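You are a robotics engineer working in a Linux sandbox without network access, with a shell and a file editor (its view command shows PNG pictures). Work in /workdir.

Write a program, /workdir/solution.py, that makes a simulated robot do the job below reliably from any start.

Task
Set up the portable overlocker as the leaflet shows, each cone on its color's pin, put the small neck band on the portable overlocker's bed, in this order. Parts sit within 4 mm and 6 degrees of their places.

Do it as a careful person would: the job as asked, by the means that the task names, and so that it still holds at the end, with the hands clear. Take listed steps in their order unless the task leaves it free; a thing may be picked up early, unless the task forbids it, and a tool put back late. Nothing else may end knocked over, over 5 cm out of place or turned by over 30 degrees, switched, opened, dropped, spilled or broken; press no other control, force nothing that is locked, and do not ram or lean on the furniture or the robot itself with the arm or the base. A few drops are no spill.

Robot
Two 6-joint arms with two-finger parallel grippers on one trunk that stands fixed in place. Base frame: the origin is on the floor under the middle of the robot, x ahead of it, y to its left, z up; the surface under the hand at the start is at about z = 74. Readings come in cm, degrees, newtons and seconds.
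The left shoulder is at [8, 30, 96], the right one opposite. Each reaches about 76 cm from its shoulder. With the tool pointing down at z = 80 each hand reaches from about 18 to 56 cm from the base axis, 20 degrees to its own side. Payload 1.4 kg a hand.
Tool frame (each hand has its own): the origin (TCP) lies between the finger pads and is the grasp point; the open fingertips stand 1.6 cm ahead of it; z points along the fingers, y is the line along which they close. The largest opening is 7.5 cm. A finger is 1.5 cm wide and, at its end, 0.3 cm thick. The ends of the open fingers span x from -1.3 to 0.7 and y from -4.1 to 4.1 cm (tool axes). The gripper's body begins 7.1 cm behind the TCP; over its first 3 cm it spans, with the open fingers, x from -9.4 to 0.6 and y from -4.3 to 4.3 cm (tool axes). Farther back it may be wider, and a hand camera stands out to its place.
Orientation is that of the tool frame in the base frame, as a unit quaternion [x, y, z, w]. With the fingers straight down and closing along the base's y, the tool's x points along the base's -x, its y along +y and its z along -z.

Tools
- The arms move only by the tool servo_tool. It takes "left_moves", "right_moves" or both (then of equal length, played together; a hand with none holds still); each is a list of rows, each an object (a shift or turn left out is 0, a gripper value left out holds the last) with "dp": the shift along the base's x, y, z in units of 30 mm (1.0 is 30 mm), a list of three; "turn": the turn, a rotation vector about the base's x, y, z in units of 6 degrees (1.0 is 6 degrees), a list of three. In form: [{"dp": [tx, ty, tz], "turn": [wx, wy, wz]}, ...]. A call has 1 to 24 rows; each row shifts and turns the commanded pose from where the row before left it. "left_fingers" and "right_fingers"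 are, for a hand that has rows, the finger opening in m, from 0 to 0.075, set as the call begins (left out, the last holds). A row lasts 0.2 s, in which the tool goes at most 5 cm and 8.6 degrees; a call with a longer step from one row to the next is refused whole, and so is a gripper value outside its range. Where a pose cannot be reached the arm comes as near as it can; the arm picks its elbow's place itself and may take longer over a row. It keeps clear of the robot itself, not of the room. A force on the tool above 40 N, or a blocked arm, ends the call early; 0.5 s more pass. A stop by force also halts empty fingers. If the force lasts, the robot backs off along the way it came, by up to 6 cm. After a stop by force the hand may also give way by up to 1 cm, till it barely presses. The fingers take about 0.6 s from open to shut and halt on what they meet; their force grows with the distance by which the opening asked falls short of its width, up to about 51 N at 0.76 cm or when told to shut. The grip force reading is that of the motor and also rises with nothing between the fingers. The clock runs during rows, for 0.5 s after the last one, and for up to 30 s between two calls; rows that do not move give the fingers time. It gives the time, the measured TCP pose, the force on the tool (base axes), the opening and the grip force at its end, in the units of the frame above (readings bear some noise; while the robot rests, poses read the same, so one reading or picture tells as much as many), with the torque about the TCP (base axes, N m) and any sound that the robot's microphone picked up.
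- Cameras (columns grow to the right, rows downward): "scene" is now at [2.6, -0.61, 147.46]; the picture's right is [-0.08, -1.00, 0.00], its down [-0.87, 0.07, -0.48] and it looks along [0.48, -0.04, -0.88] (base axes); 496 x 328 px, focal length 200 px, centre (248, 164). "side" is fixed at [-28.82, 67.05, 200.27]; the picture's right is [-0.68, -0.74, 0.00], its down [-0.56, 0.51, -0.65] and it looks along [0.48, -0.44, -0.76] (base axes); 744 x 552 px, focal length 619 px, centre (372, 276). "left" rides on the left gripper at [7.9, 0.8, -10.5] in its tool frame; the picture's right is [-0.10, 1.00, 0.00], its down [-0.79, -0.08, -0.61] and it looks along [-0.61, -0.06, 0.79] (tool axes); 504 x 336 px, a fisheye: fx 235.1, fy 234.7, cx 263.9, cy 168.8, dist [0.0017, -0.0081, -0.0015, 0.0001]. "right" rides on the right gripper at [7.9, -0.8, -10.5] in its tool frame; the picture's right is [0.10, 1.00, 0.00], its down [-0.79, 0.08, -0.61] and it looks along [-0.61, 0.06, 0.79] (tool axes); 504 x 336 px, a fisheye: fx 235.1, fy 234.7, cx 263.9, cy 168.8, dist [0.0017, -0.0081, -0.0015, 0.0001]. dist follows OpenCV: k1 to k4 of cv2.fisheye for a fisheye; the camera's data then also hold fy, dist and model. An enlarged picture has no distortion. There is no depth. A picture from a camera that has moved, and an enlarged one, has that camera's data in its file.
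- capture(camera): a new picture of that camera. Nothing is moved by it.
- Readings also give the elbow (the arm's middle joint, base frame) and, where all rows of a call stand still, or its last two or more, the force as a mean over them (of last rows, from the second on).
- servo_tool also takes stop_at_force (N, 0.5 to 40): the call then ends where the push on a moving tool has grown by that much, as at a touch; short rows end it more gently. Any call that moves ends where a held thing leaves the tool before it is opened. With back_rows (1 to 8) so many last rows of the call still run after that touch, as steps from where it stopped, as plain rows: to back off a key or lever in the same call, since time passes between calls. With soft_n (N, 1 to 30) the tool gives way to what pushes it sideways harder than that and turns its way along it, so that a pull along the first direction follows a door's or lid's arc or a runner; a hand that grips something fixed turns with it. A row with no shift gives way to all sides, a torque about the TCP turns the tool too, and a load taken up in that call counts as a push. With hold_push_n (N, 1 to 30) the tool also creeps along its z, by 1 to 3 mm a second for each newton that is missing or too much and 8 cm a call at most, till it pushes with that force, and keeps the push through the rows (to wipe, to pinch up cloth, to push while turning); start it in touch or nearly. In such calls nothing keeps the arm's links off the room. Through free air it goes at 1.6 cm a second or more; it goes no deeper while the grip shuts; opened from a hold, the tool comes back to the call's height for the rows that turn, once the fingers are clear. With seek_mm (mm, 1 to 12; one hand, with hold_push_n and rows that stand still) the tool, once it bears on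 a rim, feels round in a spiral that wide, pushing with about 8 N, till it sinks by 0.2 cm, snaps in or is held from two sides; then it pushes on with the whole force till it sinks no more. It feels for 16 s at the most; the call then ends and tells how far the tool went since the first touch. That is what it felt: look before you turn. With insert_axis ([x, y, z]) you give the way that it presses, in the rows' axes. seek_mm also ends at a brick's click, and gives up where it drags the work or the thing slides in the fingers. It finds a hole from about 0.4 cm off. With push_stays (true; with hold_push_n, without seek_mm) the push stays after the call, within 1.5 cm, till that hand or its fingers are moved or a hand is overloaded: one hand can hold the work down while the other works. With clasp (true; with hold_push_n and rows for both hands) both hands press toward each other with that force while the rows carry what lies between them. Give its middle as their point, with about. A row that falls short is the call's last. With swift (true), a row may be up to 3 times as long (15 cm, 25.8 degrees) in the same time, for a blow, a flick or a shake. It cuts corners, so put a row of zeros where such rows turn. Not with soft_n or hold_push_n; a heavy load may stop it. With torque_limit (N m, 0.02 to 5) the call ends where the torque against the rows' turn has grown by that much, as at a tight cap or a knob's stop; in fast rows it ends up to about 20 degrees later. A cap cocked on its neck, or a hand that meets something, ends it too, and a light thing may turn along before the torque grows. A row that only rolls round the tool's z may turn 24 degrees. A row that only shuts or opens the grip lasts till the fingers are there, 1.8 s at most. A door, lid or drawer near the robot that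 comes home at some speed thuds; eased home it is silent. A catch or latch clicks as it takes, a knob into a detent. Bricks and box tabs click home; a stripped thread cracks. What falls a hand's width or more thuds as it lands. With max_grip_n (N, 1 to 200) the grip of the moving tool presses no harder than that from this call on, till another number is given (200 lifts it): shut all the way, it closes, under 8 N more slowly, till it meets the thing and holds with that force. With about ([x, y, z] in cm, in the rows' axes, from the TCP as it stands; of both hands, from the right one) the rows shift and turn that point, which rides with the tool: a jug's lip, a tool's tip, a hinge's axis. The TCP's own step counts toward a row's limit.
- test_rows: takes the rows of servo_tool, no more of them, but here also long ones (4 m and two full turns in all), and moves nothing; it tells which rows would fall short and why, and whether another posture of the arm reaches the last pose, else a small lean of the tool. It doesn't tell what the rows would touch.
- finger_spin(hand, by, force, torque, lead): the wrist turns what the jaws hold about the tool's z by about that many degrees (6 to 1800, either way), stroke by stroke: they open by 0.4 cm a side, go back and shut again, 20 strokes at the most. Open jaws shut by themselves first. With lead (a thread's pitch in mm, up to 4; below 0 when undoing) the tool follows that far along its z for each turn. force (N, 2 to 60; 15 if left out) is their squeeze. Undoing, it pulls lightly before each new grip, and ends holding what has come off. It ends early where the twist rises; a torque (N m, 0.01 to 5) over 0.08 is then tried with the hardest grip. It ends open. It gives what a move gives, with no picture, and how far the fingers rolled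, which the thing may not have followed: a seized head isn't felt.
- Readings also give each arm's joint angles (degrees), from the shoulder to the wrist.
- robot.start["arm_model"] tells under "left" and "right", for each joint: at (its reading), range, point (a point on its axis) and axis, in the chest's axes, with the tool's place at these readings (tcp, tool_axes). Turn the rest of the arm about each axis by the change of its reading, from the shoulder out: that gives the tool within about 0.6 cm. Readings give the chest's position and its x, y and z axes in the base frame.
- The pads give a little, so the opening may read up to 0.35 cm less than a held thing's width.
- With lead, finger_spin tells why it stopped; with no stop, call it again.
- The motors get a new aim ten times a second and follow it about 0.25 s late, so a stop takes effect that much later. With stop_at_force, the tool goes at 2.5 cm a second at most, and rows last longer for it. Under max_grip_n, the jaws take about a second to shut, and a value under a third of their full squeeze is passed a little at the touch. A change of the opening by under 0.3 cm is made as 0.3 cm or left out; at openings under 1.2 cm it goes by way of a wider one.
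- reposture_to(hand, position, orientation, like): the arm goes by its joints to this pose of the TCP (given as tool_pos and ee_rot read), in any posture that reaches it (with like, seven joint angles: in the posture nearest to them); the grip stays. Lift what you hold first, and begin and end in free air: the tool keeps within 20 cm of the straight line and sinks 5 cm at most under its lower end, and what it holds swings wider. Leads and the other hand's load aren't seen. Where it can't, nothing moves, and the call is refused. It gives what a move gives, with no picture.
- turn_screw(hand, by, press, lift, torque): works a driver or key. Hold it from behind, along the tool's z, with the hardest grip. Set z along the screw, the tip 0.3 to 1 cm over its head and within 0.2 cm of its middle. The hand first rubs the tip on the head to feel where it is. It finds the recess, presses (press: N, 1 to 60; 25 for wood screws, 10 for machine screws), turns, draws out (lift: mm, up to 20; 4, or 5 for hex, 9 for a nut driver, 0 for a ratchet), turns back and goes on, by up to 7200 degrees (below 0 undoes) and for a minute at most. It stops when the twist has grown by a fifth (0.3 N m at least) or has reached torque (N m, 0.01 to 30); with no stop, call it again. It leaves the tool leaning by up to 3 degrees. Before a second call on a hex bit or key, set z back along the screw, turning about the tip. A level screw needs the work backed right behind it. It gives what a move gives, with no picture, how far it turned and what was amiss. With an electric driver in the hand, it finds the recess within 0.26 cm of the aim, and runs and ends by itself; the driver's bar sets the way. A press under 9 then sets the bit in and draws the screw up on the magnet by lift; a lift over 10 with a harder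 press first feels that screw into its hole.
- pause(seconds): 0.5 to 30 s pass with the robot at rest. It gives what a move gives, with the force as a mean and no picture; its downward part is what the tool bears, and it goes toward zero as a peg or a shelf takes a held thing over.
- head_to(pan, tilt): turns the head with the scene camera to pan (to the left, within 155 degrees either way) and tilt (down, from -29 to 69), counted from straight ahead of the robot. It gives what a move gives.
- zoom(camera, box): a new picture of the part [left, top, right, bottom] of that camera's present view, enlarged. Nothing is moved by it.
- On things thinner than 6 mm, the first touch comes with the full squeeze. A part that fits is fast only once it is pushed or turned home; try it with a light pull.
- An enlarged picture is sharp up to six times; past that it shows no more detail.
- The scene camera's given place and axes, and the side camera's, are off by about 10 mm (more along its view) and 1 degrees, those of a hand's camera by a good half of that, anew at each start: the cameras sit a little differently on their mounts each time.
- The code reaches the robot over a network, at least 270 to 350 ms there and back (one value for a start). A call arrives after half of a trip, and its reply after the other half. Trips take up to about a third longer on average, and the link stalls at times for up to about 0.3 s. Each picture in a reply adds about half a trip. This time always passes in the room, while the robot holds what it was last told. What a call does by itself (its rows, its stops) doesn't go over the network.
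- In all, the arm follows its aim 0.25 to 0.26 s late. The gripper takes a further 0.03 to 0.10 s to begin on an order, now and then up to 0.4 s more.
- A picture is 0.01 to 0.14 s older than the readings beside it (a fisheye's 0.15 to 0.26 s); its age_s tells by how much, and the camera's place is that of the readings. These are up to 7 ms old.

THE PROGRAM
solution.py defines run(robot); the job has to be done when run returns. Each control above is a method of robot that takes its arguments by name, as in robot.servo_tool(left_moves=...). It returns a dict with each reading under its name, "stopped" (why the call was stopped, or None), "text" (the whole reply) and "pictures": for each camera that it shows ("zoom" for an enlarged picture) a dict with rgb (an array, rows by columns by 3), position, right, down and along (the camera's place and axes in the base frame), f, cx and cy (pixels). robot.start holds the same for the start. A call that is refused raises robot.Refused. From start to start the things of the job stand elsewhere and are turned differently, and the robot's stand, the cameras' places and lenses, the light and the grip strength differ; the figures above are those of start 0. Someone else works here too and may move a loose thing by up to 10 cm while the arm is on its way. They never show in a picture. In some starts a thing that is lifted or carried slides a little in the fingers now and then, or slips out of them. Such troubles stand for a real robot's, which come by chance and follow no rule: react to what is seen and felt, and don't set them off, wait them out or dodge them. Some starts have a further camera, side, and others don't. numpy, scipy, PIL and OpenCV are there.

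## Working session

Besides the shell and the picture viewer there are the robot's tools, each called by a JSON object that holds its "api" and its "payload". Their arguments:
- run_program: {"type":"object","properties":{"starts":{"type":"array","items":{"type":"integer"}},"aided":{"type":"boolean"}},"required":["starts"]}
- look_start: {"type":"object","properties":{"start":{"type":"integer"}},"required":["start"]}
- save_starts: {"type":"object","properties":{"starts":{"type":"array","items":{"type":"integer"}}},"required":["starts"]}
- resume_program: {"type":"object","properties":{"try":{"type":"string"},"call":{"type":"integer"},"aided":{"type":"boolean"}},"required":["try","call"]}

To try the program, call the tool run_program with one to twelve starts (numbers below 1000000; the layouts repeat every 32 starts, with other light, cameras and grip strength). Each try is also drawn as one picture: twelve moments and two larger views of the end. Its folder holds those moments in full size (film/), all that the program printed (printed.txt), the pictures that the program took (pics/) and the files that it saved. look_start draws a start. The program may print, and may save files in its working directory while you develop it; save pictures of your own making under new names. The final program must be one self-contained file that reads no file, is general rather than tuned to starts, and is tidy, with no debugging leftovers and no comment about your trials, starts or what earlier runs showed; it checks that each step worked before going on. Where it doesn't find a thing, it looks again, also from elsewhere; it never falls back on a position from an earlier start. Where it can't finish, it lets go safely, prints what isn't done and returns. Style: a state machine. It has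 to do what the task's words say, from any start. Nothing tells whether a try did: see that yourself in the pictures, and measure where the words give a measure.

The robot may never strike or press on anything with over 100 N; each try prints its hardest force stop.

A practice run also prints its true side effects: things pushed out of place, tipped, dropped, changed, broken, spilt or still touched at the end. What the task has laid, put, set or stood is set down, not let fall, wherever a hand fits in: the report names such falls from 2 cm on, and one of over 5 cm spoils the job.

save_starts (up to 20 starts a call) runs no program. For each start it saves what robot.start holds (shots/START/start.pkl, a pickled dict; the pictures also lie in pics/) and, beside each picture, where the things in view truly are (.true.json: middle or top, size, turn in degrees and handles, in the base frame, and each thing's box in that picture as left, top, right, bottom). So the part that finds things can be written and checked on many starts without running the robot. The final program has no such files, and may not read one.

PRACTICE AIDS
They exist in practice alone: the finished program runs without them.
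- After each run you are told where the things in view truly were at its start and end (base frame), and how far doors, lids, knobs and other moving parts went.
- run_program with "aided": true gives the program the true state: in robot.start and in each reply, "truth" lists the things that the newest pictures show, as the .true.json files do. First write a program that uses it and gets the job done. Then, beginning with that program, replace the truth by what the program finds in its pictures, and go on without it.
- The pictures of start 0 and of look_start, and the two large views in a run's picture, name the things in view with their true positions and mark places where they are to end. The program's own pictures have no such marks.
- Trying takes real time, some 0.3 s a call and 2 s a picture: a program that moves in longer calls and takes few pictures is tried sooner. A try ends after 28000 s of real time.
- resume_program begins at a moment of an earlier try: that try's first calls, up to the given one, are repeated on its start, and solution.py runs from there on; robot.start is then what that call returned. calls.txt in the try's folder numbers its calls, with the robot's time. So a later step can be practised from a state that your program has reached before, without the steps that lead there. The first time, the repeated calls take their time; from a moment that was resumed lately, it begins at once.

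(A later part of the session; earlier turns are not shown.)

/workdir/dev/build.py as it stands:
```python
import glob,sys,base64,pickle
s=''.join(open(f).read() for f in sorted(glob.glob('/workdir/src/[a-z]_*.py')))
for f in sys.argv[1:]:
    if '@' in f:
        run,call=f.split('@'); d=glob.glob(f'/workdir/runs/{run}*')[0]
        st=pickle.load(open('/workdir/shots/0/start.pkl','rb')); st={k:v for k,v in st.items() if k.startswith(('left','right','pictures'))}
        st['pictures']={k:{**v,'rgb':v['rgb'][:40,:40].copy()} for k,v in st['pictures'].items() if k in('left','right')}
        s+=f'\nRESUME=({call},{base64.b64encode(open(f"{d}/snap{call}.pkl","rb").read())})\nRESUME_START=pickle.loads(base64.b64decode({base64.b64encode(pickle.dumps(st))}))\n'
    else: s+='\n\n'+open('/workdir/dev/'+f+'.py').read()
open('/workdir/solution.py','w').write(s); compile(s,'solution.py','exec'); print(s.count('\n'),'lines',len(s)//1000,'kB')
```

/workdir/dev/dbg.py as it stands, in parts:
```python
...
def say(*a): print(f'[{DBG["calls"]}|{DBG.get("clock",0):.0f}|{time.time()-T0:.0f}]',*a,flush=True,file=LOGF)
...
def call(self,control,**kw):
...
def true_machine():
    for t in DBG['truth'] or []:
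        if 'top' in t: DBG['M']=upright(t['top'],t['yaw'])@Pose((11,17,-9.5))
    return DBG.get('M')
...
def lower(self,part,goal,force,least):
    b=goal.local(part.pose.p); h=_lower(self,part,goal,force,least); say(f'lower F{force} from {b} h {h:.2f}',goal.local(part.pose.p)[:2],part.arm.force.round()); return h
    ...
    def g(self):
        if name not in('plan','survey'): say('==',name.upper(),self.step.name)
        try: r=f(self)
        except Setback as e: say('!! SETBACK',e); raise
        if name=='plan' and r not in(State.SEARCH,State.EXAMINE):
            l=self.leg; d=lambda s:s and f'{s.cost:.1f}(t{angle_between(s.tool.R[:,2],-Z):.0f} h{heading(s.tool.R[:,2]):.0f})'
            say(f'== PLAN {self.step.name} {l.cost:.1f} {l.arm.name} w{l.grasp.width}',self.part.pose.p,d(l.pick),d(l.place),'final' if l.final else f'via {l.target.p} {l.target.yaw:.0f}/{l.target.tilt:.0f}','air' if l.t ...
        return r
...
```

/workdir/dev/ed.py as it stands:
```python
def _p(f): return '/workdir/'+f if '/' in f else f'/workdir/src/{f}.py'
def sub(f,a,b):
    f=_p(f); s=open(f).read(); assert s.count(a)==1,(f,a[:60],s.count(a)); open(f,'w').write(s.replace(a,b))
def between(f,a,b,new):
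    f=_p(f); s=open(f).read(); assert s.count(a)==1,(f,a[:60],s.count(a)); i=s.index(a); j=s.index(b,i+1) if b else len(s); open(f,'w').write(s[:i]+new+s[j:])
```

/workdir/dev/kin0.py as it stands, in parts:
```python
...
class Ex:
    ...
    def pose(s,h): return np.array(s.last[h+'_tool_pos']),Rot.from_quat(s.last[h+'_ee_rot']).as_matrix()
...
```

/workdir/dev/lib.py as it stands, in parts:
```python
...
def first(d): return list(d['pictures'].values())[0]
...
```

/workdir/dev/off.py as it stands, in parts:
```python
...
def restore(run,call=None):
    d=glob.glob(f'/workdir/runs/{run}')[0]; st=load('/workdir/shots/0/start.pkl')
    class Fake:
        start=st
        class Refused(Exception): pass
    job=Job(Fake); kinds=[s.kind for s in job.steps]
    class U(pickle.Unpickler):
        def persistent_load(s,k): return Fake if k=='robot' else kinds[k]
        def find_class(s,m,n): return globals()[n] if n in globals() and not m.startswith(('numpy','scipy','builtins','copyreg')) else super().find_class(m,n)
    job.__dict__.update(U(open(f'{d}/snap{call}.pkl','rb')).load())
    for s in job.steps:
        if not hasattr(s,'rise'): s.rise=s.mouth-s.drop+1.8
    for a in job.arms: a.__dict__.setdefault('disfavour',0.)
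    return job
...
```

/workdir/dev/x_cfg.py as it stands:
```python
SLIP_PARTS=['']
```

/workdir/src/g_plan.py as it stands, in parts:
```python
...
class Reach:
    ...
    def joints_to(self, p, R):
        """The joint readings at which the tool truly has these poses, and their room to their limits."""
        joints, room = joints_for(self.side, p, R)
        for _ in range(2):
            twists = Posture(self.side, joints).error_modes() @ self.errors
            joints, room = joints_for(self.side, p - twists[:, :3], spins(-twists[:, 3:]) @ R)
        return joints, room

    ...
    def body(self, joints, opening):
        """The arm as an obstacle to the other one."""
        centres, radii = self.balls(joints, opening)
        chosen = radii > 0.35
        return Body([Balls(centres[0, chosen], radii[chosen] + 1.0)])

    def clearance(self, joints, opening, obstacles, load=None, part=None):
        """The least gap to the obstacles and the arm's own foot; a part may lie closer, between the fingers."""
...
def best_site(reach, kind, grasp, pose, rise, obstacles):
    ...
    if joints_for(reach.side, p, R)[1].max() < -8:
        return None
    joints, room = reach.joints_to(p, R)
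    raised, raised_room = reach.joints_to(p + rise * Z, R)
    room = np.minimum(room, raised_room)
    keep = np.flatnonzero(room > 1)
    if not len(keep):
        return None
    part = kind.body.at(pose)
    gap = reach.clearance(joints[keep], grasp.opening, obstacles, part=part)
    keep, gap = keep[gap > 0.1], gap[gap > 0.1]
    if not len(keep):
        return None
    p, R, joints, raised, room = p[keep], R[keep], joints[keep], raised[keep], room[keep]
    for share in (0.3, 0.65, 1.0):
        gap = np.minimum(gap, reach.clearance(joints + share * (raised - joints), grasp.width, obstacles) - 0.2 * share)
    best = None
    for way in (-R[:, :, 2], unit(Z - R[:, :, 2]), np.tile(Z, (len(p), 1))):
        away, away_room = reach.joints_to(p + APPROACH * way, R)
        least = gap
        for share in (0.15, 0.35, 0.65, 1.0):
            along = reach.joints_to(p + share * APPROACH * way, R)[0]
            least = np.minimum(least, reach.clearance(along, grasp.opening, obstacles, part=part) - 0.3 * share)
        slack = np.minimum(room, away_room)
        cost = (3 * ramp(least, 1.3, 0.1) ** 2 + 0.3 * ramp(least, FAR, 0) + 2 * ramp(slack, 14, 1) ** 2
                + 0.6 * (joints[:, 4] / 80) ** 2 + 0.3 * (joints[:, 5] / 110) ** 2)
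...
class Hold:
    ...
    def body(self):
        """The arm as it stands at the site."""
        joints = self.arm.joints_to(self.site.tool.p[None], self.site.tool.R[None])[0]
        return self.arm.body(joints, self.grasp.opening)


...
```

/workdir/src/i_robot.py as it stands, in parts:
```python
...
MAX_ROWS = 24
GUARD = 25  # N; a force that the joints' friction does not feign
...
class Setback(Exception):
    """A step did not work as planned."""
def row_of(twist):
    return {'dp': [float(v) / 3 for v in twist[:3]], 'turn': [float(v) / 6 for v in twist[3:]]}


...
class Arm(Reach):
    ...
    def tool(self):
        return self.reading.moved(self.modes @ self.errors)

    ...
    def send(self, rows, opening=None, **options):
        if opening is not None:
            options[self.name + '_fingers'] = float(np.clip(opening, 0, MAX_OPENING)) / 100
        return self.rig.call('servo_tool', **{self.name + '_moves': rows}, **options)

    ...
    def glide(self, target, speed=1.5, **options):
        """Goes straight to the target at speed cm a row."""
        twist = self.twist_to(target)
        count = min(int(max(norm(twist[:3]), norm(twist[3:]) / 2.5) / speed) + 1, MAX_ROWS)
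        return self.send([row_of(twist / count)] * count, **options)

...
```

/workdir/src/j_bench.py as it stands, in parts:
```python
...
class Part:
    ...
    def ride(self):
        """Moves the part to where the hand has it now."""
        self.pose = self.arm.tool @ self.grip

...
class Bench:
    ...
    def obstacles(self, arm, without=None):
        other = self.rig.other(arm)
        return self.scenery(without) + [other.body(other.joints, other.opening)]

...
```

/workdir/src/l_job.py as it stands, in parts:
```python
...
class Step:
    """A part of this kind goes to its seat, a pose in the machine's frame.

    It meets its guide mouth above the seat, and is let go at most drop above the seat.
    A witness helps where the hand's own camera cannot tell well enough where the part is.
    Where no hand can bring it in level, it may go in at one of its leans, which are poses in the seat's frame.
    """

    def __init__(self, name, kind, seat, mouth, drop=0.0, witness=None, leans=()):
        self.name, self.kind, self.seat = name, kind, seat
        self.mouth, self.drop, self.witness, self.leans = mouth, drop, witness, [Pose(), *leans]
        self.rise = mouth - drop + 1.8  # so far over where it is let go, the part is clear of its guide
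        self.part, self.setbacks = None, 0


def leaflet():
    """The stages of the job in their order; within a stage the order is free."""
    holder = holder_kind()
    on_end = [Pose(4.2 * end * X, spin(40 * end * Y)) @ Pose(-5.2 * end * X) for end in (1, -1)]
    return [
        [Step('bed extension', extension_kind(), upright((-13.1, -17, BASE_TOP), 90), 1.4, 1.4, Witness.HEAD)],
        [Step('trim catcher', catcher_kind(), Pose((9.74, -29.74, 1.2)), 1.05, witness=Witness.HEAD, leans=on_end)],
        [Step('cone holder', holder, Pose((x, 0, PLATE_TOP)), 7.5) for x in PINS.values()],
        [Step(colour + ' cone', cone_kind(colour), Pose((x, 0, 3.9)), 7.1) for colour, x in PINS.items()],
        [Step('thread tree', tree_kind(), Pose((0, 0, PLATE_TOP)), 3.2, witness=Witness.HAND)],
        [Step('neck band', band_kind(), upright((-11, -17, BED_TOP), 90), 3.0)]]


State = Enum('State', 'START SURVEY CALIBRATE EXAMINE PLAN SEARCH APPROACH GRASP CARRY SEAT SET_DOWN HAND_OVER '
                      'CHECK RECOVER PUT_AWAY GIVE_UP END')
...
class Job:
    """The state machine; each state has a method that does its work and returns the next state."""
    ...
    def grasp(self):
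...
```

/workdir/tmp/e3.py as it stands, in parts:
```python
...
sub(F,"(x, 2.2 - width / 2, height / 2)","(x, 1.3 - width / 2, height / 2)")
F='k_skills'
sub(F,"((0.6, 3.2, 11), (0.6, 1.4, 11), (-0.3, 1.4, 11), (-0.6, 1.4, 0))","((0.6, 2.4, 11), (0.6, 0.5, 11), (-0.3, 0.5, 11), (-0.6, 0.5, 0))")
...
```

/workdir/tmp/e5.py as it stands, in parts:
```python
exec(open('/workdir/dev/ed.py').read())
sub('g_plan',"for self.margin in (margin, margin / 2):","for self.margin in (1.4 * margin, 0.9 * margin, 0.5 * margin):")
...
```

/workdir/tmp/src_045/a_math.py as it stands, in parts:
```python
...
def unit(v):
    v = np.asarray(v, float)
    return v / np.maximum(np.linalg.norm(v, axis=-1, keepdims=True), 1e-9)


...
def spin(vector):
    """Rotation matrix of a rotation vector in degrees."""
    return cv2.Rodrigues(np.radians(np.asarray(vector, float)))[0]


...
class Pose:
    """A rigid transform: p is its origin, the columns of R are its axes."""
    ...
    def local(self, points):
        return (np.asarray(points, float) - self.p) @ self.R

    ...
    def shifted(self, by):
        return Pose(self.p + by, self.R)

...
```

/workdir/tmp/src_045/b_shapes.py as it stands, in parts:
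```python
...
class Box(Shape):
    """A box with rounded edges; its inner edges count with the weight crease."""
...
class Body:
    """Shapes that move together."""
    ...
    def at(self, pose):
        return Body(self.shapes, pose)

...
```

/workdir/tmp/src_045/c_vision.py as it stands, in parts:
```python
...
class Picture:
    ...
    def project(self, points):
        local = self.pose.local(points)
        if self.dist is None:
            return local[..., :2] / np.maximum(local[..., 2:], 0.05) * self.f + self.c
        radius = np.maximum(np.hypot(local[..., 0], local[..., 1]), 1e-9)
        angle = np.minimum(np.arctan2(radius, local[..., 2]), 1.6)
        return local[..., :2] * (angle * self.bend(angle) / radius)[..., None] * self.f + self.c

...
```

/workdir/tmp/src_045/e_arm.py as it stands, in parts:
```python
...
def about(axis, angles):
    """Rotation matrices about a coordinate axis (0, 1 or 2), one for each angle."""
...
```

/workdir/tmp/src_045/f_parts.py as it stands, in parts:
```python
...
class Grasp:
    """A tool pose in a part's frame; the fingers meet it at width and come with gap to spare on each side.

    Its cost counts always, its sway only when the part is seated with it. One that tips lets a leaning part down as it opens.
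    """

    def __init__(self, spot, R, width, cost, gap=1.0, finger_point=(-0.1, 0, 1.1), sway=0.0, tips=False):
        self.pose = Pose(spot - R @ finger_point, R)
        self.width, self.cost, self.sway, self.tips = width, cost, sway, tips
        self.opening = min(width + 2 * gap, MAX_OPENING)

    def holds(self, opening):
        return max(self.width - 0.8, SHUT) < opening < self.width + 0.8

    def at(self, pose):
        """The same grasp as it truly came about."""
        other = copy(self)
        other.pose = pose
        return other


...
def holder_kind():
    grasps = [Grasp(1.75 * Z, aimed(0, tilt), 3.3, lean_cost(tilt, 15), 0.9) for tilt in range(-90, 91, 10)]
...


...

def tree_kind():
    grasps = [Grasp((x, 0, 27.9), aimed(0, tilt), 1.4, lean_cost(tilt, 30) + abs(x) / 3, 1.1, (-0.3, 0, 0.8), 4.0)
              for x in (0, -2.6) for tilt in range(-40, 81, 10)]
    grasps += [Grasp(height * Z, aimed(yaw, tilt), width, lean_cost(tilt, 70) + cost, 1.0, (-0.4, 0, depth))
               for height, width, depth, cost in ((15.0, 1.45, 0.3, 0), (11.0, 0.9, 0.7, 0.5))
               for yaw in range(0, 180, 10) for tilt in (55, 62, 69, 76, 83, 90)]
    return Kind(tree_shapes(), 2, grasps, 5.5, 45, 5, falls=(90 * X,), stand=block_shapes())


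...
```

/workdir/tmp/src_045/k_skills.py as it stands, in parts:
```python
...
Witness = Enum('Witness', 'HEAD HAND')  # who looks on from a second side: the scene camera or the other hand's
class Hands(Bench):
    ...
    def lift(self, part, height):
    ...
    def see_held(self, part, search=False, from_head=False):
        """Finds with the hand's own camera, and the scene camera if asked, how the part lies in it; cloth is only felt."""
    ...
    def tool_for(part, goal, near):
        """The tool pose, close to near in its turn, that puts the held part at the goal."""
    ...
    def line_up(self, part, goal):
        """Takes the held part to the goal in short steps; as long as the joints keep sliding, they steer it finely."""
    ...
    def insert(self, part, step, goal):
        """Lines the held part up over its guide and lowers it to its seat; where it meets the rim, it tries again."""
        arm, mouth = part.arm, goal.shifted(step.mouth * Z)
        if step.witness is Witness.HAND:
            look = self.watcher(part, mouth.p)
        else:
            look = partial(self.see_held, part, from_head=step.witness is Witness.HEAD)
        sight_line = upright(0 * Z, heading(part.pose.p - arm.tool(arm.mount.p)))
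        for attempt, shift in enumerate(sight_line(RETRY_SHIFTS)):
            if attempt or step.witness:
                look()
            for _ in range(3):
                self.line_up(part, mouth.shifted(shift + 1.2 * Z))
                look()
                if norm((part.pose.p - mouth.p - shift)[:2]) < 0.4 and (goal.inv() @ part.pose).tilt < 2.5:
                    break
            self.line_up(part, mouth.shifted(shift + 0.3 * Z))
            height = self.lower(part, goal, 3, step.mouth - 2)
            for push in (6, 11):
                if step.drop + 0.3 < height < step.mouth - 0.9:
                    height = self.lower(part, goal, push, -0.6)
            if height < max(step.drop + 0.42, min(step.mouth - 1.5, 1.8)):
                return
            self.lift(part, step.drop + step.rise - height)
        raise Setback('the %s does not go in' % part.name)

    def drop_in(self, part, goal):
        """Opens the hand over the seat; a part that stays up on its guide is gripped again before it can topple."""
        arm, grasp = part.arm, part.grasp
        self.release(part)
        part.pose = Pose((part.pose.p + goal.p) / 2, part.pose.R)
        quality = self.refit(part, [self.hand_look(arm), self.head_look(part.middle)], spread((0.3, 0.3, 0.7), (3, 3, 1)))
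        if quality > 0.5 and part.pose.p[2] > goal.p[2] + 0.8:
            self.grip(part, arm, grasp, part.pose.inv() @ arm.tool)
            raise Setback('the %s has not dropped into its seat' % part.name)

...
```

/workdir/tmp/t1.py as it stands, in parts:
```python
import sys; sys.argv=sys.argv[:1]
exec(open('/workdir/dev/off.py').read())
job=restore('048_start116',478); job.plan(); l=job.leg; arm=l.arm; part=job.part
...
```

```bash
cd /workdir && for d in runs/03[0-9]_* runs/04[5-8]_*; do [ -f $d/log.txt ] && awk -v d=$(basename $d) '/== PLAN trim/{p=$0} /== SEAT trim/{s=1} s&&/lower/{n++; x=substr($0,index($0,"from")+5); if(n<=2) o=o" | "x} /== CHECK|SETBACK/{s=0} /SETBACK the trim catcher is not in its/{b++} END{if(n) print d, "n="n, "bad="b+0, o}' $d/log.txt; done | sed 's/  */ /g; s/\[ /[/g; s/_start/_/; s/\] \[[^]]*\]/]/g' | cut -c1-130 | tail -62
```

```text
033_17 n=5 bad=0 | [-0.08 0.04 1.23] h 0.97 [0.17 0.11] | [-0.05 -0.01 1.55] h 1.48 [-0.07 0.04]
033_19 n=3 bad=0 | [-0.04 -0.01 1.18] h 0.77 [0.08 -0.03] | [0.01 0.04 1.38] h 0.75 [0.05 -0.02]
033_20 n=5 bad=0 | [0.11 -0.07 1.46] h 0.93 [0.1 0.05] | [-0.09 0.02 1.23] h 1.00 [-0.07 0.02]
033_23 n=1 bad=0 | [-0.11 -0.08 1.1 ] h -0.22 [-0.01 -0.15]
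033_24 n=1 bad=0 | [0.02 -0.01 1.29] h -0.14 [-0.02 -0.01]
033_25 n=2 bad=0 | [-0.11 0.16 1.32] h 0.64 [-0.1 0.22] | [-0.14 -0.06 1.4 ] h -0.24 [-0.07 -0.06]
033_26 n=2 bad=0 | [-0.07 -0.01 1.23] h 0.97 [0.67 0.09] | [-0.07 -0.08 1.23] h -0.09 [0.08 -0.12]
034_15 n=3 bad=0 | [-0.08 -0.18 1.33] h 0.49 [0.42 -0.11] | [-0.31 -0.02 1.02] h 0.89 [-0.35 -0.04]
034_22 n=1 bad=0 | [-0.02 0.04 1.31] h -0.19 [0.24 -0.12]
035_32 n=3 bad=0 | [0.09 0.06 1.5 ] h 0.74 [0.18 0.08] | [0.07 0.01 1.49] h 0.72 [0.19 0.04]
035_53 n=1 bad=0 | [0.11 0.08 1.33] h -0.13 [0.1 0.02]
035_54 n=9 bad=0 | [0.06 -0.02 1.51] h 1.09 [0.62 -0.16] | [-0.06 -0.01 1.38] h 1.16 [0.41 -0. ]
035_58 n=2 bad=0 | [-0.09 0.01 1.3 ] h 0.59 [1.33 0.18] | [-0.03 0.02 1.29] h -0.06 [0.05 0.07]
035_59 n=2 bad=0 | [-0.05 0.02 1.31] h 0.55 [1.38 0.15] | [-0.05 -0.03 1.3 ] h -0.11 [0.07 -0.04]
036_50 n=1 bad=0 | [-0.2 -0.03 1.17] h -0.23 [0. -0.05]
036_60 n=2 bad=0 | [-0.04 -0.02 1.3 ] h 1.01 [-0.07 0.1 ] | [-0. -0.05 1.27] h -0.03 [-0.01 0.02]
036_61 n=1 bad=0 | [-0.14 -0.17 1.12] h 0.15 [-0.04 -0.12]
036_62 n=3 bad=0 | [0.06 0.06 1.45] h 0.68 [0.08 0.07] | [0.14 0.01 1.33] h 0.66 [0.15 -0. ]
036_63 n=2 bad=0 | [0.19 -0.04 1.54] h 0.76 [0.12 -0.02] | [-0.11 -0.01 1.47] h -0.15 [-0.08 -0. ]
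045_12 n=1 bad=0 | [-1.09 -0.12 1.36] h 0.11 [-0.44 -0.08]
046_100 n=5 bad=0 | [0.03 0.02 1.43] h 0.93 [0.05 0.04] | [0.01 -0.06 1.46] h 0.93 [0.06 -0.06]
046_101 n=1 bad=0 | [0.01 -0. 1.37] h -0.04 [-0.01 0.02]
046_102 n=3 bad=0 | [0.01 0. 1.28] h 0.70 [-0.08 0.01] | [-0.04 -0.08 1.42] h 0.65 [-0.06 -0.1 ]
046_103 n=1 bad=0 | [-0.12 0.02 1.25] h -0.14 [-0.09 0.07]
046_104 n=1 bad=0 | [-0.15 -0.05 1.48] h -0.21 [0.12 -0.03]
046_108 n=1 bad=0 | [-1.08 -0.09 1.34] h 0.27 [-0.39 -0.13]
047_109 n=2 bad=0 | [0.05 -0.05 1.56] h 0.58 [0.51 0.09] | [-0.05 0. 1.44] h -0.07 [-0.01 -0.04]
047_111 n=2 bad=0 | [0. 0.11 1.43] h 0.64 [0.17 0.15] | [-0.02 -0.14 1.43] h -0.04 [0.15 -0.06]
047_113 n=4 bad=0 | [-0.08 0.04 1.2 ] h 0.89 [0.09 0.22] | [0.09 0.07 1.52] h 0.98 [0.09 0.12]
047_114 n=4 bad=0 | [-0.02 -0.04 1.37] h 0.64 [0.23 0. ] | [-0.08 0.03 1.27] h 0.74 [0.07 -0.04]
048_110 n=5 bad=2 | [0.14 -0.02 1.52] h 0.49 [0.18 0.03] | [-0.02 0. 1.44] h 0.29 [0.04 0.01]
048_112 n=1 bad=0 | [-0.11 0.01 1.5 ] h 0.08 [-0.16 0.04]
048_115 n=3 bad=0 | [-0.02 0.06 1.34] h 0.69 [1.23 0.19] | [-0.03 0.1 1.37] h 0.72 [1.2 0.08]
048_116 n=1 bad=0 | [-0.05 -0.08 1.4 ] h -0.13 [-0.06 -0.1 ]
048_117 n=1 bad=0 | [-0.06 0.01 1.34] h -0.18 [0.05 -0.05]
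048_118 n=19 bad=0 | [-0.06 0.07 1.31] h 0.83 [0.1 0.25] | [-0.13 -0.11 1.21] h 0.45 [0.08 0.03]
```

```bash
cd /workdir && grep -l seek_mm dev/* runs/*/solution.py 2>/dev/null | head; head -20 dev/catch.py | cut -c1-200; head -30 dev/feas2.py | cut -c1-220; ls runs/048_start118/snap* runs/048_start110/snap* | tr '\n' ' ' | sed 's/runs\/048_start//g'
```

```text
dev/x4.py
dev/x5.py
dev/x6.py
import sys,re,glob
import numpy as np
num=r'-?\d+\.?\d*'
for pat in sys.argv[1:]:
  for d in sorted(glob.glob(f'/workdir/runs/{pat}*/')):
    L=open(d+'log.txt').read().split('\n'); on=False; err=None; out=[]; pl=''
    for l in L:
        if '== PLAN trim' in l: pl=re.findall(r'\d\.\d\((t.*?)\)',l)
        if '== SEAT trim' in l: on=True; out.append('\n   '+str(pl[-1]))
        elif '== ' in l and 'CHECK' not in l: on=False
        if on and 'refit trim' in l and 'err' in l:
            err=np.array(re.findall(num,l.split('err')[1].split(']')[0]),float); T=l.split('true tilt')[1].split()[0]
            if out and out[-1].startswith('h'): out.append('T'+T)
        if on and 'lower' in l:
            v=np.array(re.findall(num,l.split('lower F')[1]),float)
            if v[0]==3: out.append(f'\n      est({v[1]:.2f},{v[2]:.2f}) err({err[0]:.2f},{err[1]:.2f}) true({v[5]-err[0]:+.2f},{v[6]-err[1]:+.2f})')
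            out.append(f'h{v[4]:.2f}')
    print(d.split('/')[-2],' '.join(out))
exec(open('/workdir/dev/feas.py').read().split("if __name__")[0])
arms=[Reach(1),Reach(-1)]
def air_stops(kind):
    return [upright((x,y,z),yaw)@Pose(-kind.middle) for x in (27,34) for y in (-20,-8,4,16) for z in (97,) for yaw in ([0] if kind.round else range(0,180,30))]
def d(arm,s):
    if s is None: return '-'
    z=s.tool.R[:,2]; return f'{s.cost:.1f}(t{angle_between(z,-Z):.0f} h{heading(z):.0f})'
for a in sys.argv[1:]:
    st=int(a.rstrip('f')); M,parts,fixed=world(st,a.endswith('f')); print('---',a,M.p)
    off=M.p-[42.7,13.7,74] if st!=12 else np.array([-5,5,0])
    jobs=[('bed extension',upright((-13.15,-17,2.2+1.4),90),2.5),('trim catcher',Pose((9.6,-29.55,.9)),2.2)]
    jobs+=[('cone holder',Pose((x,0,3.5)),8.3) for x in PINS.values()]+[('thread cone',Pose((x,0,3.9)),8.3) for x in PINS.values()]+[('thread tree',Pose((0,0,3.5)),4.5)]
    done=set()
    for n,g,rise in jobs:
        t0=time.time(); C=[i for i,p in enumerate(parts) if p[0]==n and i not in done]
        i=min(C,key=lambda i:parts[i][1].p[0]); k=KINDS[n]
        obs=fixed+[KINDS[p[0]].body.at(p[1]) for j,p in enumerate(parts) if j!=i]
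        if n.split()[1] in os.environ.get('ONLY',n):
            spots=[off+p for p in ([(34,-50,74),(28,-50,74)] if parts[i][1].p[1]<0 else [(34,51,74),(28,53,74)])]
            T=[] if 'tree' in n else [Pose(s+r.p-(R@k.middle)*[1,1,0],R) for s in spots for r in k.rests for R in k.turnings(r,30)]
            c=Planner(arms,k,parts[i][1],M@g,rise,obs).plan(T,air_stops(k))
            if c is None: print(n,'NONE')
            elif c.cost>3.3 or not c.final: print(f'{n[-7:]:8}',f"{c.cost:.1f} {'RL'[c.arm.side>0]} w{c.grasp.width}",d(c.arm,c.pick),d(c.arm,c.place),'' if c.final else f'via {c.target.p.round()} yaw{c.target.yaw:.0f} t
        parts[i][1]=M@g; done.add(i)
110/snap112.pkl 110/snap163.pkl 110/snap218.pkl 110/snap256.pkl 110/snap292.pkl 110/snap328.pkl 110/snap363.pkl 110/snap401.pkl 110/snap435.pkl 110/snap468.pkl 110/snap50.pkl 110/snap503.pkl 110/snap539.pkl 110/snap572.pkl 110/snap600.pkl 110/snap642.pkl 110/snap99.pkl 118/snap110.pkl 118/snap138.pkl 118/snap247.pkl 118/snap367.pkl 118/snap382.pkl 118/snap441.pkl 118/snap473.pkl 118/snap511.pkl 118/snap551.pkl 118/snap596.pkl 118/snap60.pkl 118/snap630.pkl 118/snap666.pkl 118/snap703.pkl 118/snap740.pkl 118/snap808.pkl 
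```

```bash
cd /workdir && cat > dev/x_wig.py <<'EOF'
def jiggle(self,radius,push,turns=3,yaw=0):
    t=np.arange(MAX_ROWS+1)/MAX_ROWS
    spiral=np.c_[radius*np.sin(np.pi*t)[:,None]*(about(2,turns*360*t)@X),0*t,0*t,yaw*np.sin(2*np.pi*2*t)]
    return self.send([row_of(s) for s in np.diff(spiral,axis=0)],hold_push_n=push,insert_axis=[0,0,-1])
def tr(h,part):
    h.rig.call('zoom',camera='scene',box=[float(v) for v in np.r_[h.rig.view.project(part.middle)-40,h.rig.view.project(part.middle)+40]])
    t=[t for t in DBG['truth'] if 'catcher' in t['name']][0]; p=true_machine().local(t['centre'])
    return f"T({p[0]-9.7:+.1f},{p[1]+29.7:+.1f},{p[2]-3.2:+.1f}) t{t['tilt']} y{t['yaw']:.0f}"
def seat(self):
    h,part,step,goal=self.hands,self.part,self.step,self.goal; arm=part.arm; mouth=goal.shifted(step.mouth*Z); g=np.random.default_rng(1)
    for k in range(NTRIAL):
        v=VARIANTS[k%len(VARIANTS)]; shift=np.r_[g.uniform(-.3,.3,2),0]
        h.see_held(part,from_head=True)
        for _ in range(2): h.line_up(part,mouth.shifted(shift+1.2*Z)); h.see_held(part,from_head=True)
        h.line_up(part,mouth.shifted(shift+.3*Z))
        a=h.lower(part,goal,3,step.mouth-2); s=f'X {v} {shift[:2]} h{a:.2f} '+tr(h,part)
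        for _ in range(2):
            r=jiggle(arm,*v); part.ride(); b=part.pose.p[2]-goal.p[2]; s+=f' -> h{b:.2f} '+tr(h,part)+(' STOP' if r['stopped'] else '')
            if b<a-.5 or b<0: break
        say(s); h.lift(part,step.rise-b)
    return State.END
Job.seat=seat
EOF
echo "NTRIAL=18; VARIANTS=[(.6,3,3,0),(.9,3,3,0),(.6,2,2,2.5)]" > dev/x_cfg.py; python dev/build.py dbg x_cfg x_wig 048_start118@138
```

```text
2858 lines 26387 kB
```

{"api": "resume_program", "payload": {"try": "048_start118", "call": 138, "aided": true}}

```text
start 118: the program ran to its end; ended at 871 s after 345 calls; force stops 0; side effects: ps tray is still touched; picture: runs/050_start118/film.png
truly, at the start (base frame, cm): cone holder middle [22.5, 57.8, 76.5], turned 90.0 degrees; thread cone middle [46.5, 49.0, 80.4], turned 90.0 degrees; cone holder middle [22.5, 49.2, 76.5], turned 90.0 degrees; thread cone middle [37.9, 60.7, 80.4], turned -158.0 degrees; cone holder middle [25.3, 66.8, 75.7], turned 100.0 degrees; thread cone middle [49.2, 57.5, 80.4], turned -125.0 degrees; cone holder middle [29.5, 49.2, 76.5], turned 90.0 degrees; thread cone middle [37.5, 49.0, 80.4], turned 90.0 degrees; thread tree middle [45.4, -16.9, 89.0], turned -1.0 degrees; bed extension middle [45.8, -1.9, 78.4], turned -91.0 degrees; trim catcher middle [45.6, -10.1, 76.8], turned -1.0 degrees; small neck band middle [26.5, -4.3, 74.2], its own corners [[23.0, -12.2, 74.1], [29.6, -12.3, 74.1], [29.9, -12.2, 74.2], [23.3, -12.2, 74.3]], 55% lying open; portable overlocker's bed top [26.7, 21.7, 83.5], turned 0.0 degrees; orange shorts middle [47.5, -29.5, 78.2], its own corners (two of the hem, then the upper outer ends) [[42.7, -26.7, 74.1], [46.1, -35.1, 74.1], [51.3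, -31.9, 74.4], [51.2, -27.0, 74.1]], the middle of its top edge [54.9, -27.5, 74.2], 19% lying open; cone board middle [35.0, 53.5, 75.1], turned -90.0 degrees; fittings board middle [45.6, -9.1, 76.0], turned -91.0 degrees
truly, at the end (base frame, cm): cone holder middle [22.5, 57.8, 76.5], turned 90.0 degrees; thread cone middle [46.5, 49.0, 80.4], turned 90.0 degrees; cone holder middle [22.5, 49.2, 76.5], turned 90.0 degrees; thread cone middle [37.9, 60.7, 80.4], turned -158.0 degrees; cone holder middle [25.3, 66.8, 75.7], turned 100.0 degrees; thread cone middle [49.2, 57.5, 80.4], turned -125.0 degrees; cone holder middle [29.5, 49.2, 76.5], turned 90.0 degrees; thread cone middle [37.5, 49.0, 80.4], turned 90.0 degrees; thread tree middle [45.4, -16.9, 89.0], turned -1.0 degrees; bed extension middle [24.8, 21.6, 79.8], turned 1.0 degrees; trim catcher middle [47.9, 9.2, 78.5], turned 0.0 degrees; small neck band middle [26.5, -4.3, 74.2], its own corners [[23.0, -12.2, 74.1], [29.6, -12.3, 74.1], [29.9, -12.2, 74.2], [23.3, -12.2, 74.3]], 55% lying open; portable overlocker's bed top [26.9, 21.6, 83.5], turned 1.0 degrees; fittings board middle [45.6, -9.1, 76.0], turned -91.0 degrees; portable overlocker middle [38.7, 24.4, 86.7], turned 1.0 degrees; overlocker leaflet middle [77.0, 8.6, 87.3], turned -83.0 degrees
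not done: trim catcher, cone holder, cone holder, cone holder, cone holder, blue cone, green cone, red cone, yellow cone, thread tree, neck band
real 565s, cpu 36s, 483 calls, 206 MB
```

```bash
cd /workdir && d=$(ls -d runs/* | tail -1); echo $d; grep -E "\] X |SETBACK|STOPPED" $d/log.txt | sed 's/  */ /g; s/^\[[^]]*\] X//' | cut -c1-200
```

```text
runs/050_start118
[165|336|174] STOPPED stopped in row 10 (right hand): the arm was blocked; the commanded pose is now the measured one
 (0.6, 3, 3, 0) [0.01 0.27] h1.04 T(+0.5,+0.7,+1.0) t0 y0 -> h1.19 T(+0.9,+0.7,+1.0) t0 y0 STOP -> h1.01 T(+1.9,+0.7,+1.0) t0 y0
 (0.9, 3, 3, 0) [-0.21 0.27] h0.95 T(+0.3,+0.7,+1.0) t1 y0 -> h0.94 T(+1.2,+0.6,+1.0) t1 y-1 -> h0.89 T(+1.3,+0.6,+1.0) t1 y-1
 (0.6, 2, 2, 2.5) [-0.11 -0.05] h0.99 T(+0.1,+0.4,+1.0) t1 y1 -> h1.04 T(+0.4,+0.6,+1.0) t1 y0 -> h0.99 T(+0.7,+0.6,+1.0) t1 y0
 (0.6, 3, 3, 0) [ 0.2 -0.05] h0.93 T(+0.9,+0.4,+1.1) t1 y0 -> h0.81 T(+1.7,+0.5,+1.0) t1 y-1 -> h0.78 T(+1.9,+0.4,+1.0) t0 y-1
 (0.9, 3, 3, 0) [ 0.03 -0.28] h0.84 T(+0.1,+0.2,+0.9) t2 y1 -> h-0.10 T(+0.1,+0.1,+0.0) t1 y0
 (0.6, 2, 2, 2.5) [0.15 0.02] h0.87 T(+0.8,+0.3,+1.0) t2 y1 -> h0.92 T(+1.1,+0.6,+1.0) t3 y-1 -> h0.86 T(+1.3,+0.6,+1.0) t3 y-1
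 (0.6, 3, 3, 0) [-0.1 0.17] h0.84 T(+0.1,+0.4,+1.0) t1 y0 -> h0.82 T(+0.1,+0.6,+1.0) t2 y0 -> h0.83 T(+0.1,+0.7,+1.0) t2 y0
 (0.9, 3, 3, 0) [-0.12 -0.03] h0.85 T(+0.1,+0.2,+0.9) t2 y0 -> h-0.12 T(+0.1,-0.0,+0.0) t1 y1
 (0.6, 2, 2, 2.5) [-0.22 -0.06] h0.79 T(+0.1,+0.2,+0.9) t2 y1 -> h0.84 T(+0.1,+0.3,+0.9) t2 y0 -> h0.83 T(+0.1,+0.3,+0.9) t2 y0
 (0.6, 3, 3, 0) [-0.18 -0.14] h0.77 T(+0.1,+0.3,+0.9) t2 y0 -> h0.72 T(+0.1,+0.4,+0.9) t3 y0 -> h0.72 T(+0.1,+0.4,+0.9) t3 y0
 (0.9, 3, 3, 0) [ 0.15 -0.13] h0.81 T(+0.8,+0.3,+1.0) t2 y1 -> h0.76 T(+1.5,+0.6,+1.0) t3 y0 -> h0.73 T(+1.7,+0.5,+1.0) t3 y-1
[368|678|421] STOPPED stopped in row 14 (right hand): the arm was blocked (forearm on something outside); the commanded pose is now 
[370|682|424] STOPPED stopped in row 12 (right hand): the arm was blocked (forearm on something outside); the commanded pose is now 
 (0.6, 2, 2, 2.5) [-0.01 0.29] h0.81 T(+0.1,+0.4,+1.0) t1 y1 -> h0.86 T(+0.2,+0.4,+0.9) t1 y0 STOP -> h0.86 T(-0.1,+0.1,+0.9) t2 y-1 STOP
 (0.6, 3, 3, 0) [0.28 0.13] h0.69 T(-0.0,+0.2,+0.9) t2 y1 -> h0.60 T(-0.0,+0.4,+0.9) t3 y1 -> h0.59 T(-0.0,+0.3,+0.9) t3 y1
 (0.9, 3, 3, 0) [ 0.02 -0.13] h0.79 T(-0.1,-0.3,+1.0) t2 y3 -> h-0.20 T(-0.1,-0.3,+0.1) t2 y2
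 (0.6, 2, 2, 2.5) [-0.2 0.28] h0.84 T(-0.0,+0.4,+0.9) t2 y1 -> h0.83 T(-0.0,+0.4,+0.9) t2 y1 -> h0.84 T(-0.0,+0.4,+0.9) t2 y1
 (0.6, 3, 3, 0) [ 0.01 -0.23] h0.84 T(+0.6,+0.0,+1.0) t3 y2 -> h0.76 T(+1.3,+0.3,+1.0) t4 y1 -> h0.75 T(+1.4,+0.3,+1.0) t4 y0
 (0.9, 3, 3, 0) [0.07 0.17] h0.89 T(+0.6,+0.4,+1.0) t2 y1 -> h0.80 T(+1.3,+0.3,+1.0) t2 y-1 -> h0.77 T(+1.4,+0.3,+1.0) t2 y-1
 (0.6, 2, 2, 2.5) [0.07 0.25] h0.94 T(+0.6,+0.4,+1.0) t2 y0 -> h0.96 T(+0.9,+0.3,+1.0) t2 y-1 -> h0.91 T(+1.1,+0.2,+1.0) t2 y-2
```

```bash
cd /workdir && cat > dev/x_cor.py <<'EOF'
def tr(h,part):
    h.rig.call('zoom',camera='scene',box=[float(v) for v in np.r_[h.rig.view.project(part.middle)-40,h.rig.view.project(part.middle)+40]])
    t=[t for t in DBG['truth'] if 'catcher' in t['name']][0]; p=true_machine().local(t['centre'])
    return f" T({p[0]-9.7:+.1f},{p[1]+29.7:+.1f},{p[2]-3.2:+.1f})t{t['tilt']}y{t['yaw']:.0f}"
def seat(self):
    h,part,step,goal=self.hands,self.part,self.step,self.goal; arm=part.arm; g=np.random.default_rng(1)
    for k in range(NTRIAL):
        v=VARIANTS[k%len(VARIANTS)]; shift=np.r_[g.uniform(-.25,.25,2),0]; mouth=goal.shifted(step.mouth*Z+shift)
        sx,roll,pitch,back,on,deep=v
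        side=np.array([sx,-1,0.]); corner=side*[5.2,1.95,0]; tipped=Pose(corner,spin(roll*X+sx*pitch*Y))@Pose(-corner)
        h.see_held(part,from_head=True)
        h.line_up(part,(mouth@tipped).shifted(-back*side+1.0*Z)); h.see_held(part,from_head=True)
        s=f'X {v} {shift[:2]}'
        for pose in ((mouth@tipped).shifted(-back*side-deep*Z),(mouth@tipped).shifted(on*side-deep*Z),mouth.shifted(on*side-deep*Z)):
            r=arm.glide(h.tool_for(part,pose,arm.tool),0.3,stop_at_force=GUARD); part.ride(); s+=tr(h,part)+(' STOP' if r['stopped'] else '')
        b=h.lower(part,goal,3,step.mouth-2); s+=f' h{b:.2f}'+tr(h,part)
        say(s); h.lift(part,step.rise-b)
    return State.END
Job.seat=seat
EOF
echo "NTRIAL=16; VARIANTS=[(1,11,5,.3,.4,.8),(-1,11,5,.3,.4,.8)]" > dev/x_cfg.py; python dev/build.py dbg x_cfg x_cor 048_start118@138
```

```text
2855 lines 26387 kB
```

{"api": "resume_program", "payload": {"try": "048_start118", "call": 138, "aided": true}}

```text
start 118: the program ran to its end; ended at 657 s after 258 calls; force stops 0; side effects: ps tray is still touched; picture: runs/051_start118/film.png
truly, at the start (base frame, cm): cone holder middle [22.5, 57.8, 76.5], turned 90.0 degrees; thread cone middle [46.5, 49.0, 80.4], turned 90.0 degrees; cone holder middle [22.5, 49.2, 76.5], turned 90.0 degrees; thread cone middle [37.9, 60.7, 80.4], turned -158.0 degrees; cone holder middle [25.3, 66.8, 75.7], turned 100.0 degrees; thread cone middle [49.2, 57.5, 80.4], turned -125.0 degrees; cone holder middle [29.5, 49.2, 76.5], turned 90.0 degrees; thread cone middle [37.5, 49.0, 80.4], turned 90.0 degrees; thread tree middle [45.4, -16.9, 89.0], turned -1.0 degrees; bed extension middle [45.8, -1.9, 78.4], turned -91.0 degrees; trim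 catcher middle [45.6, -10.1, 76.8], turned -1.0 degrees; small neck band middle [26.5, -4.3, 74.2], its own corners [[23.0, -12.2, 74.1], [29.6, -12.3, 74.1], [29.9, -12.2, 74.2], [23.3, -12.2, 74.3]], 55% lying open; portable overlocker's bed top [26.7, 21.7, 83.5], turned 0.0 degrees; orange shorts middle [47.5, -29.5, 78.2], its own corners (two of the hem, then the upper outer ends) [[42.7, -26.7, 74.1], [46.1, -35.1, 74.1], [51.3, -31.9, 74.4], [51.2, -27.0, 74.1]], the middle of its top edge [54.9, -27.5, 74.2], 19% lying open; cone board middle [35.0, 53.5, 75.1], turned -90.0 degrees; fittings board middle [45.6, -9.1, 76.0], turned -91.0 degrees
truly, at the end (base frame, cm): cone holder middle [22.5, 57.8, 76.5], turned 90.0 degrees; thread cone middle [46.5, 49.0, 80.4], turned 90.0 degrees; cone holder middle [22.5, 49.2, 76.5], turned 90.0 degrees; thread cone middle [37.9, 60.7, 80.4], turned -158.0 degrees; cone holder middle [25.3, 66.8, 75.7], turned 100.0 degrees; thread cone middle [49.2, 57.5, 80.4], turned -125.0 degrees; cone holder middle [29.5, 49.2, 76.5], turned 90.0 degrees; thread cone middle [37.5, 49.0, 80.4], turned 90.0 degrees; thread tree middle [45.4, -16.9, 89.0], turned -1.0 degrees; bed extension middle [24.6, 21.8, 79.8], turned 1.0 degrees; trim catcher middle [46.7, 8.1, 79.0], turned 0.0 degrees; small neck band middle [26.5, -4.3, 74.2], its own corners [[23.0, -12.2, 74.1], [29.6, -12.3, 74.1], [29.9, -12.2, 74.2], [23.3, -12.2, 74.3]], 55% lying open; portable overlocker's bed top [26.7, 21.7, 83.5], turned 0.0 degrees; fittings board middle [45.6, -9.1, 76.0], turned -91.0 degrees; portable overlocker middle [38.5, 24.5, 86.7], turned 0.0 degrees; overlocker leaflet middle [77.0, 8.6, 87.3], turned -83.0 degrees
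not done: trim catcher, cone holder, cone holder, cone holder, cone holder, blue cone, green cone, red cone, yellow cone, thread tree, neck band
real 288s, cpu 18s, 396 calls, 209 MB
```

```bash
cd /workdir && d=$(ls -d runs/* | tail -1); echo $d; grep -E "\] X |SETBACK|STOPPED" $d/log.txt | sed 's/  */ /g; s/^\[[^]]*\] X (\(-*1\)[^)]*)/\1/' | cut -c1-200 | head -30
```

```text
runs/051_start118
1 [0.01 0.23] T(-0.0,+0.1,+1.4)t13y1 T(+0.2,-0.4,+1.2)t13y1 T(-0.0,-0.1,+0.3)t1y1 h-0.15 T(-0.0,-0.1,+0.1)t1y1
-1 [-0.18 0.22] T(-0.1,-0.1,+1.2)t12y0 T(-0.4,-0.5,+1.2)t13y-1 T(-0.2,-0.1,+0.8)t0y-1 h-0.14 T(-0.0,+0.1,+0.1)t1y0
1 [-0.09 -0.04] T(-0.3,-0.0,+1.5)t13y1 T(+0.2,-0.5,+1.1)t13y0 T(-0.0,-0.2,+0.4)t1y1 h-0.17 T(-0.0,-0.1,+0.0)t1y1
-1 [ 0.16 -0.05] T(+0.3,-0.3,+1.5)t13y-1 T(-0.2,-0.6,+1.0)t13y-1 T(-0.2,-0.2,+0.8)t1y0 h-0.22 T(-0.2,-0.2,+0.0)t0y0
1 [ 0.02 -0.24] T(+0.1,-0.4,+1.6)t13y1 T(+0.2,-0.6,+1.2)t13y1 T(+0.1,-0.2,+0.4)t2y0 h-0.12 T(+0.1,-0.2,+0.1)t1y0
-1 [0.13 0.02] T(+0.4,-0.2,+1.6)t13y0 T(-0.1,-0.5,+0.9)t14y-1 T(-0.2,-0.2,+0.5)t2y0 h-0.13 T(-0.1,-0.2,+0.0)t1y0
1 [-0.09 0.14] T(-0.1,-0.1,+1.6)t12y1 T(+0.2,-0.5,+1.2)t12y0 T(+0.1,-0.2,+0.4)t1y0 h-0.26 T(+0.1,-0.2,+0.0)t0y0
-1 [-0.1 -0.02] T(-0.0,-0.3,+1.5)t13y-1 T(-0.4,-0.5,+1.0)t13y-1 T(-0.2,-0.2,+0.6)t1y0 h-0.16 T(-0.2,-0.2,+0.0)t1y0
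1 [-0.18 -0.05] T(-0.2,-0.1,+1.4)t12y1 T(+0.2,-0.6,+1.3)t13y1 T(-0.0,-0.2,+0.2)t2y0 h-0.06 T(-0.0,-0.2,+0.2)t2y0
-1 [-0.15 -0.12] T(-0.0,-0.3,+1.7)t13y-1 T(-0.4,-0.6,+1.0)t13y-1 T(-0.2,-0.2,+0.8)t1y0 h-0.23 T(-0.2,-0.2,+0.0)t1y0
1 [ 0.13 -0.11] T(-0.0,-0.4,+1.6)t12y0 T(+0.2,-0.5,+1.3)t13y1 T(+0.1,-0.2,+0.3)t2y0 h-0.16 T(+0.1,-0.2,+0.1)t1y0
-1 [-0.01 0.24] T(+0.2,-0.0,+1.5)t12y0 T(-0.4,-0.4,+0.9)t13y0 T(-0.2,-0.1,+0.6)t1y0 h-0.22 T(-0.1,-0.1,+0.0)t1y0
1 [0.23 0.11] T(+0.2,+0.1,+1.5)t12y1 T(+0.2,-0.3,+1.2)t13y1 T(+0.1,-0.2,+0.2)t2y0 h-0.12 T(+0.1,-0.2,+0.2)t2y0
-1 [ 0.02 -0.11] T(+0.2,-0.4,+1.6)t13y0 T(-0.3,-0.6,+1.0)t14y-1 T(-0.2,-0.2,+0.7)t2y0 h-0.24 T(-0.0,-0.2,+0.0)t1y0
1 [-0.17 0.23] T(-0.0,+0.2,+1.7)t12y1 T(+0.2,-0.5,+1.2)t12y1 T(+0.1,-0.2,+0.4)t1y0 h-0.25 T(+0.1,-0.2,+0.0)t0y0
-1 [ 0.01 -0.19] T(+0.2,-0.4,+1.5)t12y-1 T(-0.3,-0.6,+1.1)t14y-1 T(-0.2,-0.3,+0.7)t3y0 h-0.05 T(-0.1,-0.2,+0.1)t1y0
```

```bash
cd /workdir && cat > tmp/e1.py <<'EOF'
exec(open('/workdir/dev/ed.py').read())
sub('k_skills','''            self.line_up(part, mouth.shifted(shift + 0.3 * Z))
''','''            if step.corner is None or goal.tilt > 10 or not self.corner_in(part, mouth.shifted(shift), step.corner, look):
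                self.line_up(part, mouth.shifted(shift + 0.3 * Z))
''')
sub('k_skills','''    def drop_in(self, part, goal):''','''    def corner_in(self, part, mouth, corner, look):
        """Dips a corner of the held part into its tray, draws it against the walls and levels the part, if there is room."""
        arm, side = part.arm, np.sign(corner)
        tipped = Pose(corner, spin(np.cross(Z, side * [5, 11, 0]))) @ Pose(-corner)
        over, inside = Pose(Z - 0.3 * side) @ tipped, Pose(0.4 * side - 0.8 * Z)
        stations = [mouth @ pose for pose in (over, over.shifted(-1.8 * Z), inside @ tipped, inside)]
        tools = [self.tool_for(part, station, arm.tool) for station in stations]
        joints, room = arm.joints_to(np.array([tool.p for tool in tools]), np.array([tool.R for tool in tools]))
        if room.min() < 1 or arm.clearance(joints, arm.opening, self.obstacles(arm, part)).min() < 0:
            return False
        arm.exit = arm.tool
        for station in stations:
            if arm.glide(self.tool_for(part, station, arm.tool), 0.3, stop_at_force=GUARD)['stopped']:
                raise Setback('the %s is caught on its way in' % part.name)
            part.ride()
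            if station is stations[0]:
                look()
        return True

    def drop_in(self, part, goal):''')
sub('l_job','''    Where no hand can bring it in level,''','''    With a corner it goes in with that one first.
    Where no hand can bring it in level,''')
sub('l_job','witness=None, leans=()):\n        self.name, self.kind, self.seat = name, kind, seat','witness=None, corner=None, leans=()):\n        self.name, self.kind, self.seat, self.corner = name, kind, seat, corner')
sub('l_job',"1.05, witness=Witness.HEAD, leans=on_end)],","1.05, 0.0, Witness.HEAD, far_corner, on_end)],")
sub('l_job',"    holder = holder_kind()\n","    holder, far_corner = holder_kind(), np.array([5.2, -1.95, 0])\n")
sub('f_parts','''    Its cost counts always, its sway only when the part is seated with it. One that tips lets a leaning part down as it opens.
''','''    Its cost counts always, its sway only when the part is seated with it. One that tips lets a leaning part down as it opens.
    The open hand shuns the part itself and any further shapes that are given.
''')
sub('f_parts','sway=0.0, tips=False):','sway=0.0, tips=False, shuns=()):')
sub('f_parts','self.width, self.cost, self.sway, self.tips = width, cost, sway, tips','self.width, self.cost, self.sway, self.tips, self.shuns = width, cost, sway, tips, shuns')
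sub('f_parts','''def tree_kind():
''','''def tree_kind():
    play = [Box((-14, 14), (-1.9, 1.9), (27.2, 28.4)), Box((-13.5, 13.5), (-1.2, 1.2), (26.4, 27.4))]  # of the bar
''')
sub('f_parts','1.0, (-0.4, 0, depth))','1.0, (-0.4, 0, depth), shuns=play)')
sub('g_plan','    part = kind.body.at(pose)\n','    part = Body([*kind.body.shapes, *grasp.shuns], pose)\n')
sub('g_plan','for way in (-R[:, :, 2], unit(Z - R[:, :, 2]), np.tile(Z, (len(p), 1))):','for way in (-R[:, :, 2], unit(Z - R[:, :, 2]), np.tile(Z, (len(p), 1))):')
sub('dev/off.py',"        if not hasattr(s,'rise')","        s.__dict__.setdefault('corner',None)\n        if not hasattr(s,'rise')")
EOF
python tmp/e1.py; python dev/build.py dbg; sed -n '/^class Body/,/^def \|^class [C-Z]/p' src/b_shapes.py | head -50
for k in "bed ext" "cone holder" "[a-z]* cone" "thread tree"; do echo -n "$k: "; for d in runs/03[4-6]_* runs/04[5-8]_*; do awk -v k="$k" '$0~"== SEAT "k{s=1;n=0} s&&/lower F3/{n++} /== CHECK|SETBACK/{if(s)print n; s=0}' $d/log.txt; done | sort -n | uniq -c | tr -s ' ' | tr '\n' ';'; echo; done
```

```text
2851 lines 145 kB
class Body:
    """Shapes that move together."""

    def __init__(self, shapes, pose=None):
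        self.shapes, self.pose = shapes, pose or Pose()
        self.solids = [s for s in shapes if s.solid]

    def at(self, pose):
        return Body(self.shapes, pose)

    def bounds(self):
        return np.min([s.low for s in self.solids], 0), np.max([s.high for s in self.solids], 0)

    def limit(self, points, distances):
        """Lowers each of the distances to that of its point from the body."""
        local = self.pose.local(points)
        close = near_box(local, *self.bounds(), distances)
        if len(close):
            local, best = local[close], distances[close]
            for shape in self.solids:
                chosen = near_box(local, shape.low, shape.high, best)
                if len(chosen):
                    best[chosen] = np.minimum(best[chosen], shape.distance(local[chosen]))
            distances[close] = best

    def hides(self, points, eye):
        """Which of the points lie behind the body or in it, seen from the eye."""
        points, eye = self.pose.local(points), self.pose.local(eye)
        lengths = np.linalg.norm(eye - points, axis=1)
        rays = (eye - points) / lengths[:, None]
        inverse = 1 / np.where(np.abs(rays) < 1e-9, 1e-9, rays)
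        hidden = np.zeros(len(points), bool)
        for shape in self.solids:
            a, b = (shape.low - points) * inverse, (shape.high - points) * inverse
            enter, leave = np.maximum(np.minimum(a, b).max(1), 0), np.minimum(np.maximum(a, b).min(1), lengths)
            test = np.flatnonzero((enter < leave) & ~hidden)
            if len(test):
                hidden[test] = shape.crossed(points[test], rays[test], enter[test], leave[test])
        return hidden

    def outline(self, eye):
        """Outline rows in the outer frame, with tangents a step long, and the colour within each."""
        local = self.pose.local(eye)
        drawn = [s for s in self.shapes if s.weight]
        parts = [s.outline(local) for s in drawn]
        counts, rows = [len(p) for p in parts], np.vstack(parts)
        colours = np.repeat([COLOUR_NAMES.index(s.colour) for s in drawn], counts)
        rows[:, 3:6] *= np.repeat([s.step for s in drawn], counts)[:, None]
        rows[:, :9] = (rows[:, :9].reshape(-1, 3) @ self.pose.R.T).reshape(-1, 9)
        rows[:, :3] += self.pose.p
bed ext:  33 1;
cone holder:  1 0; 108 1;
[a-z]* cone:  2 0; 108 1;
thread tree:  27 1;
```

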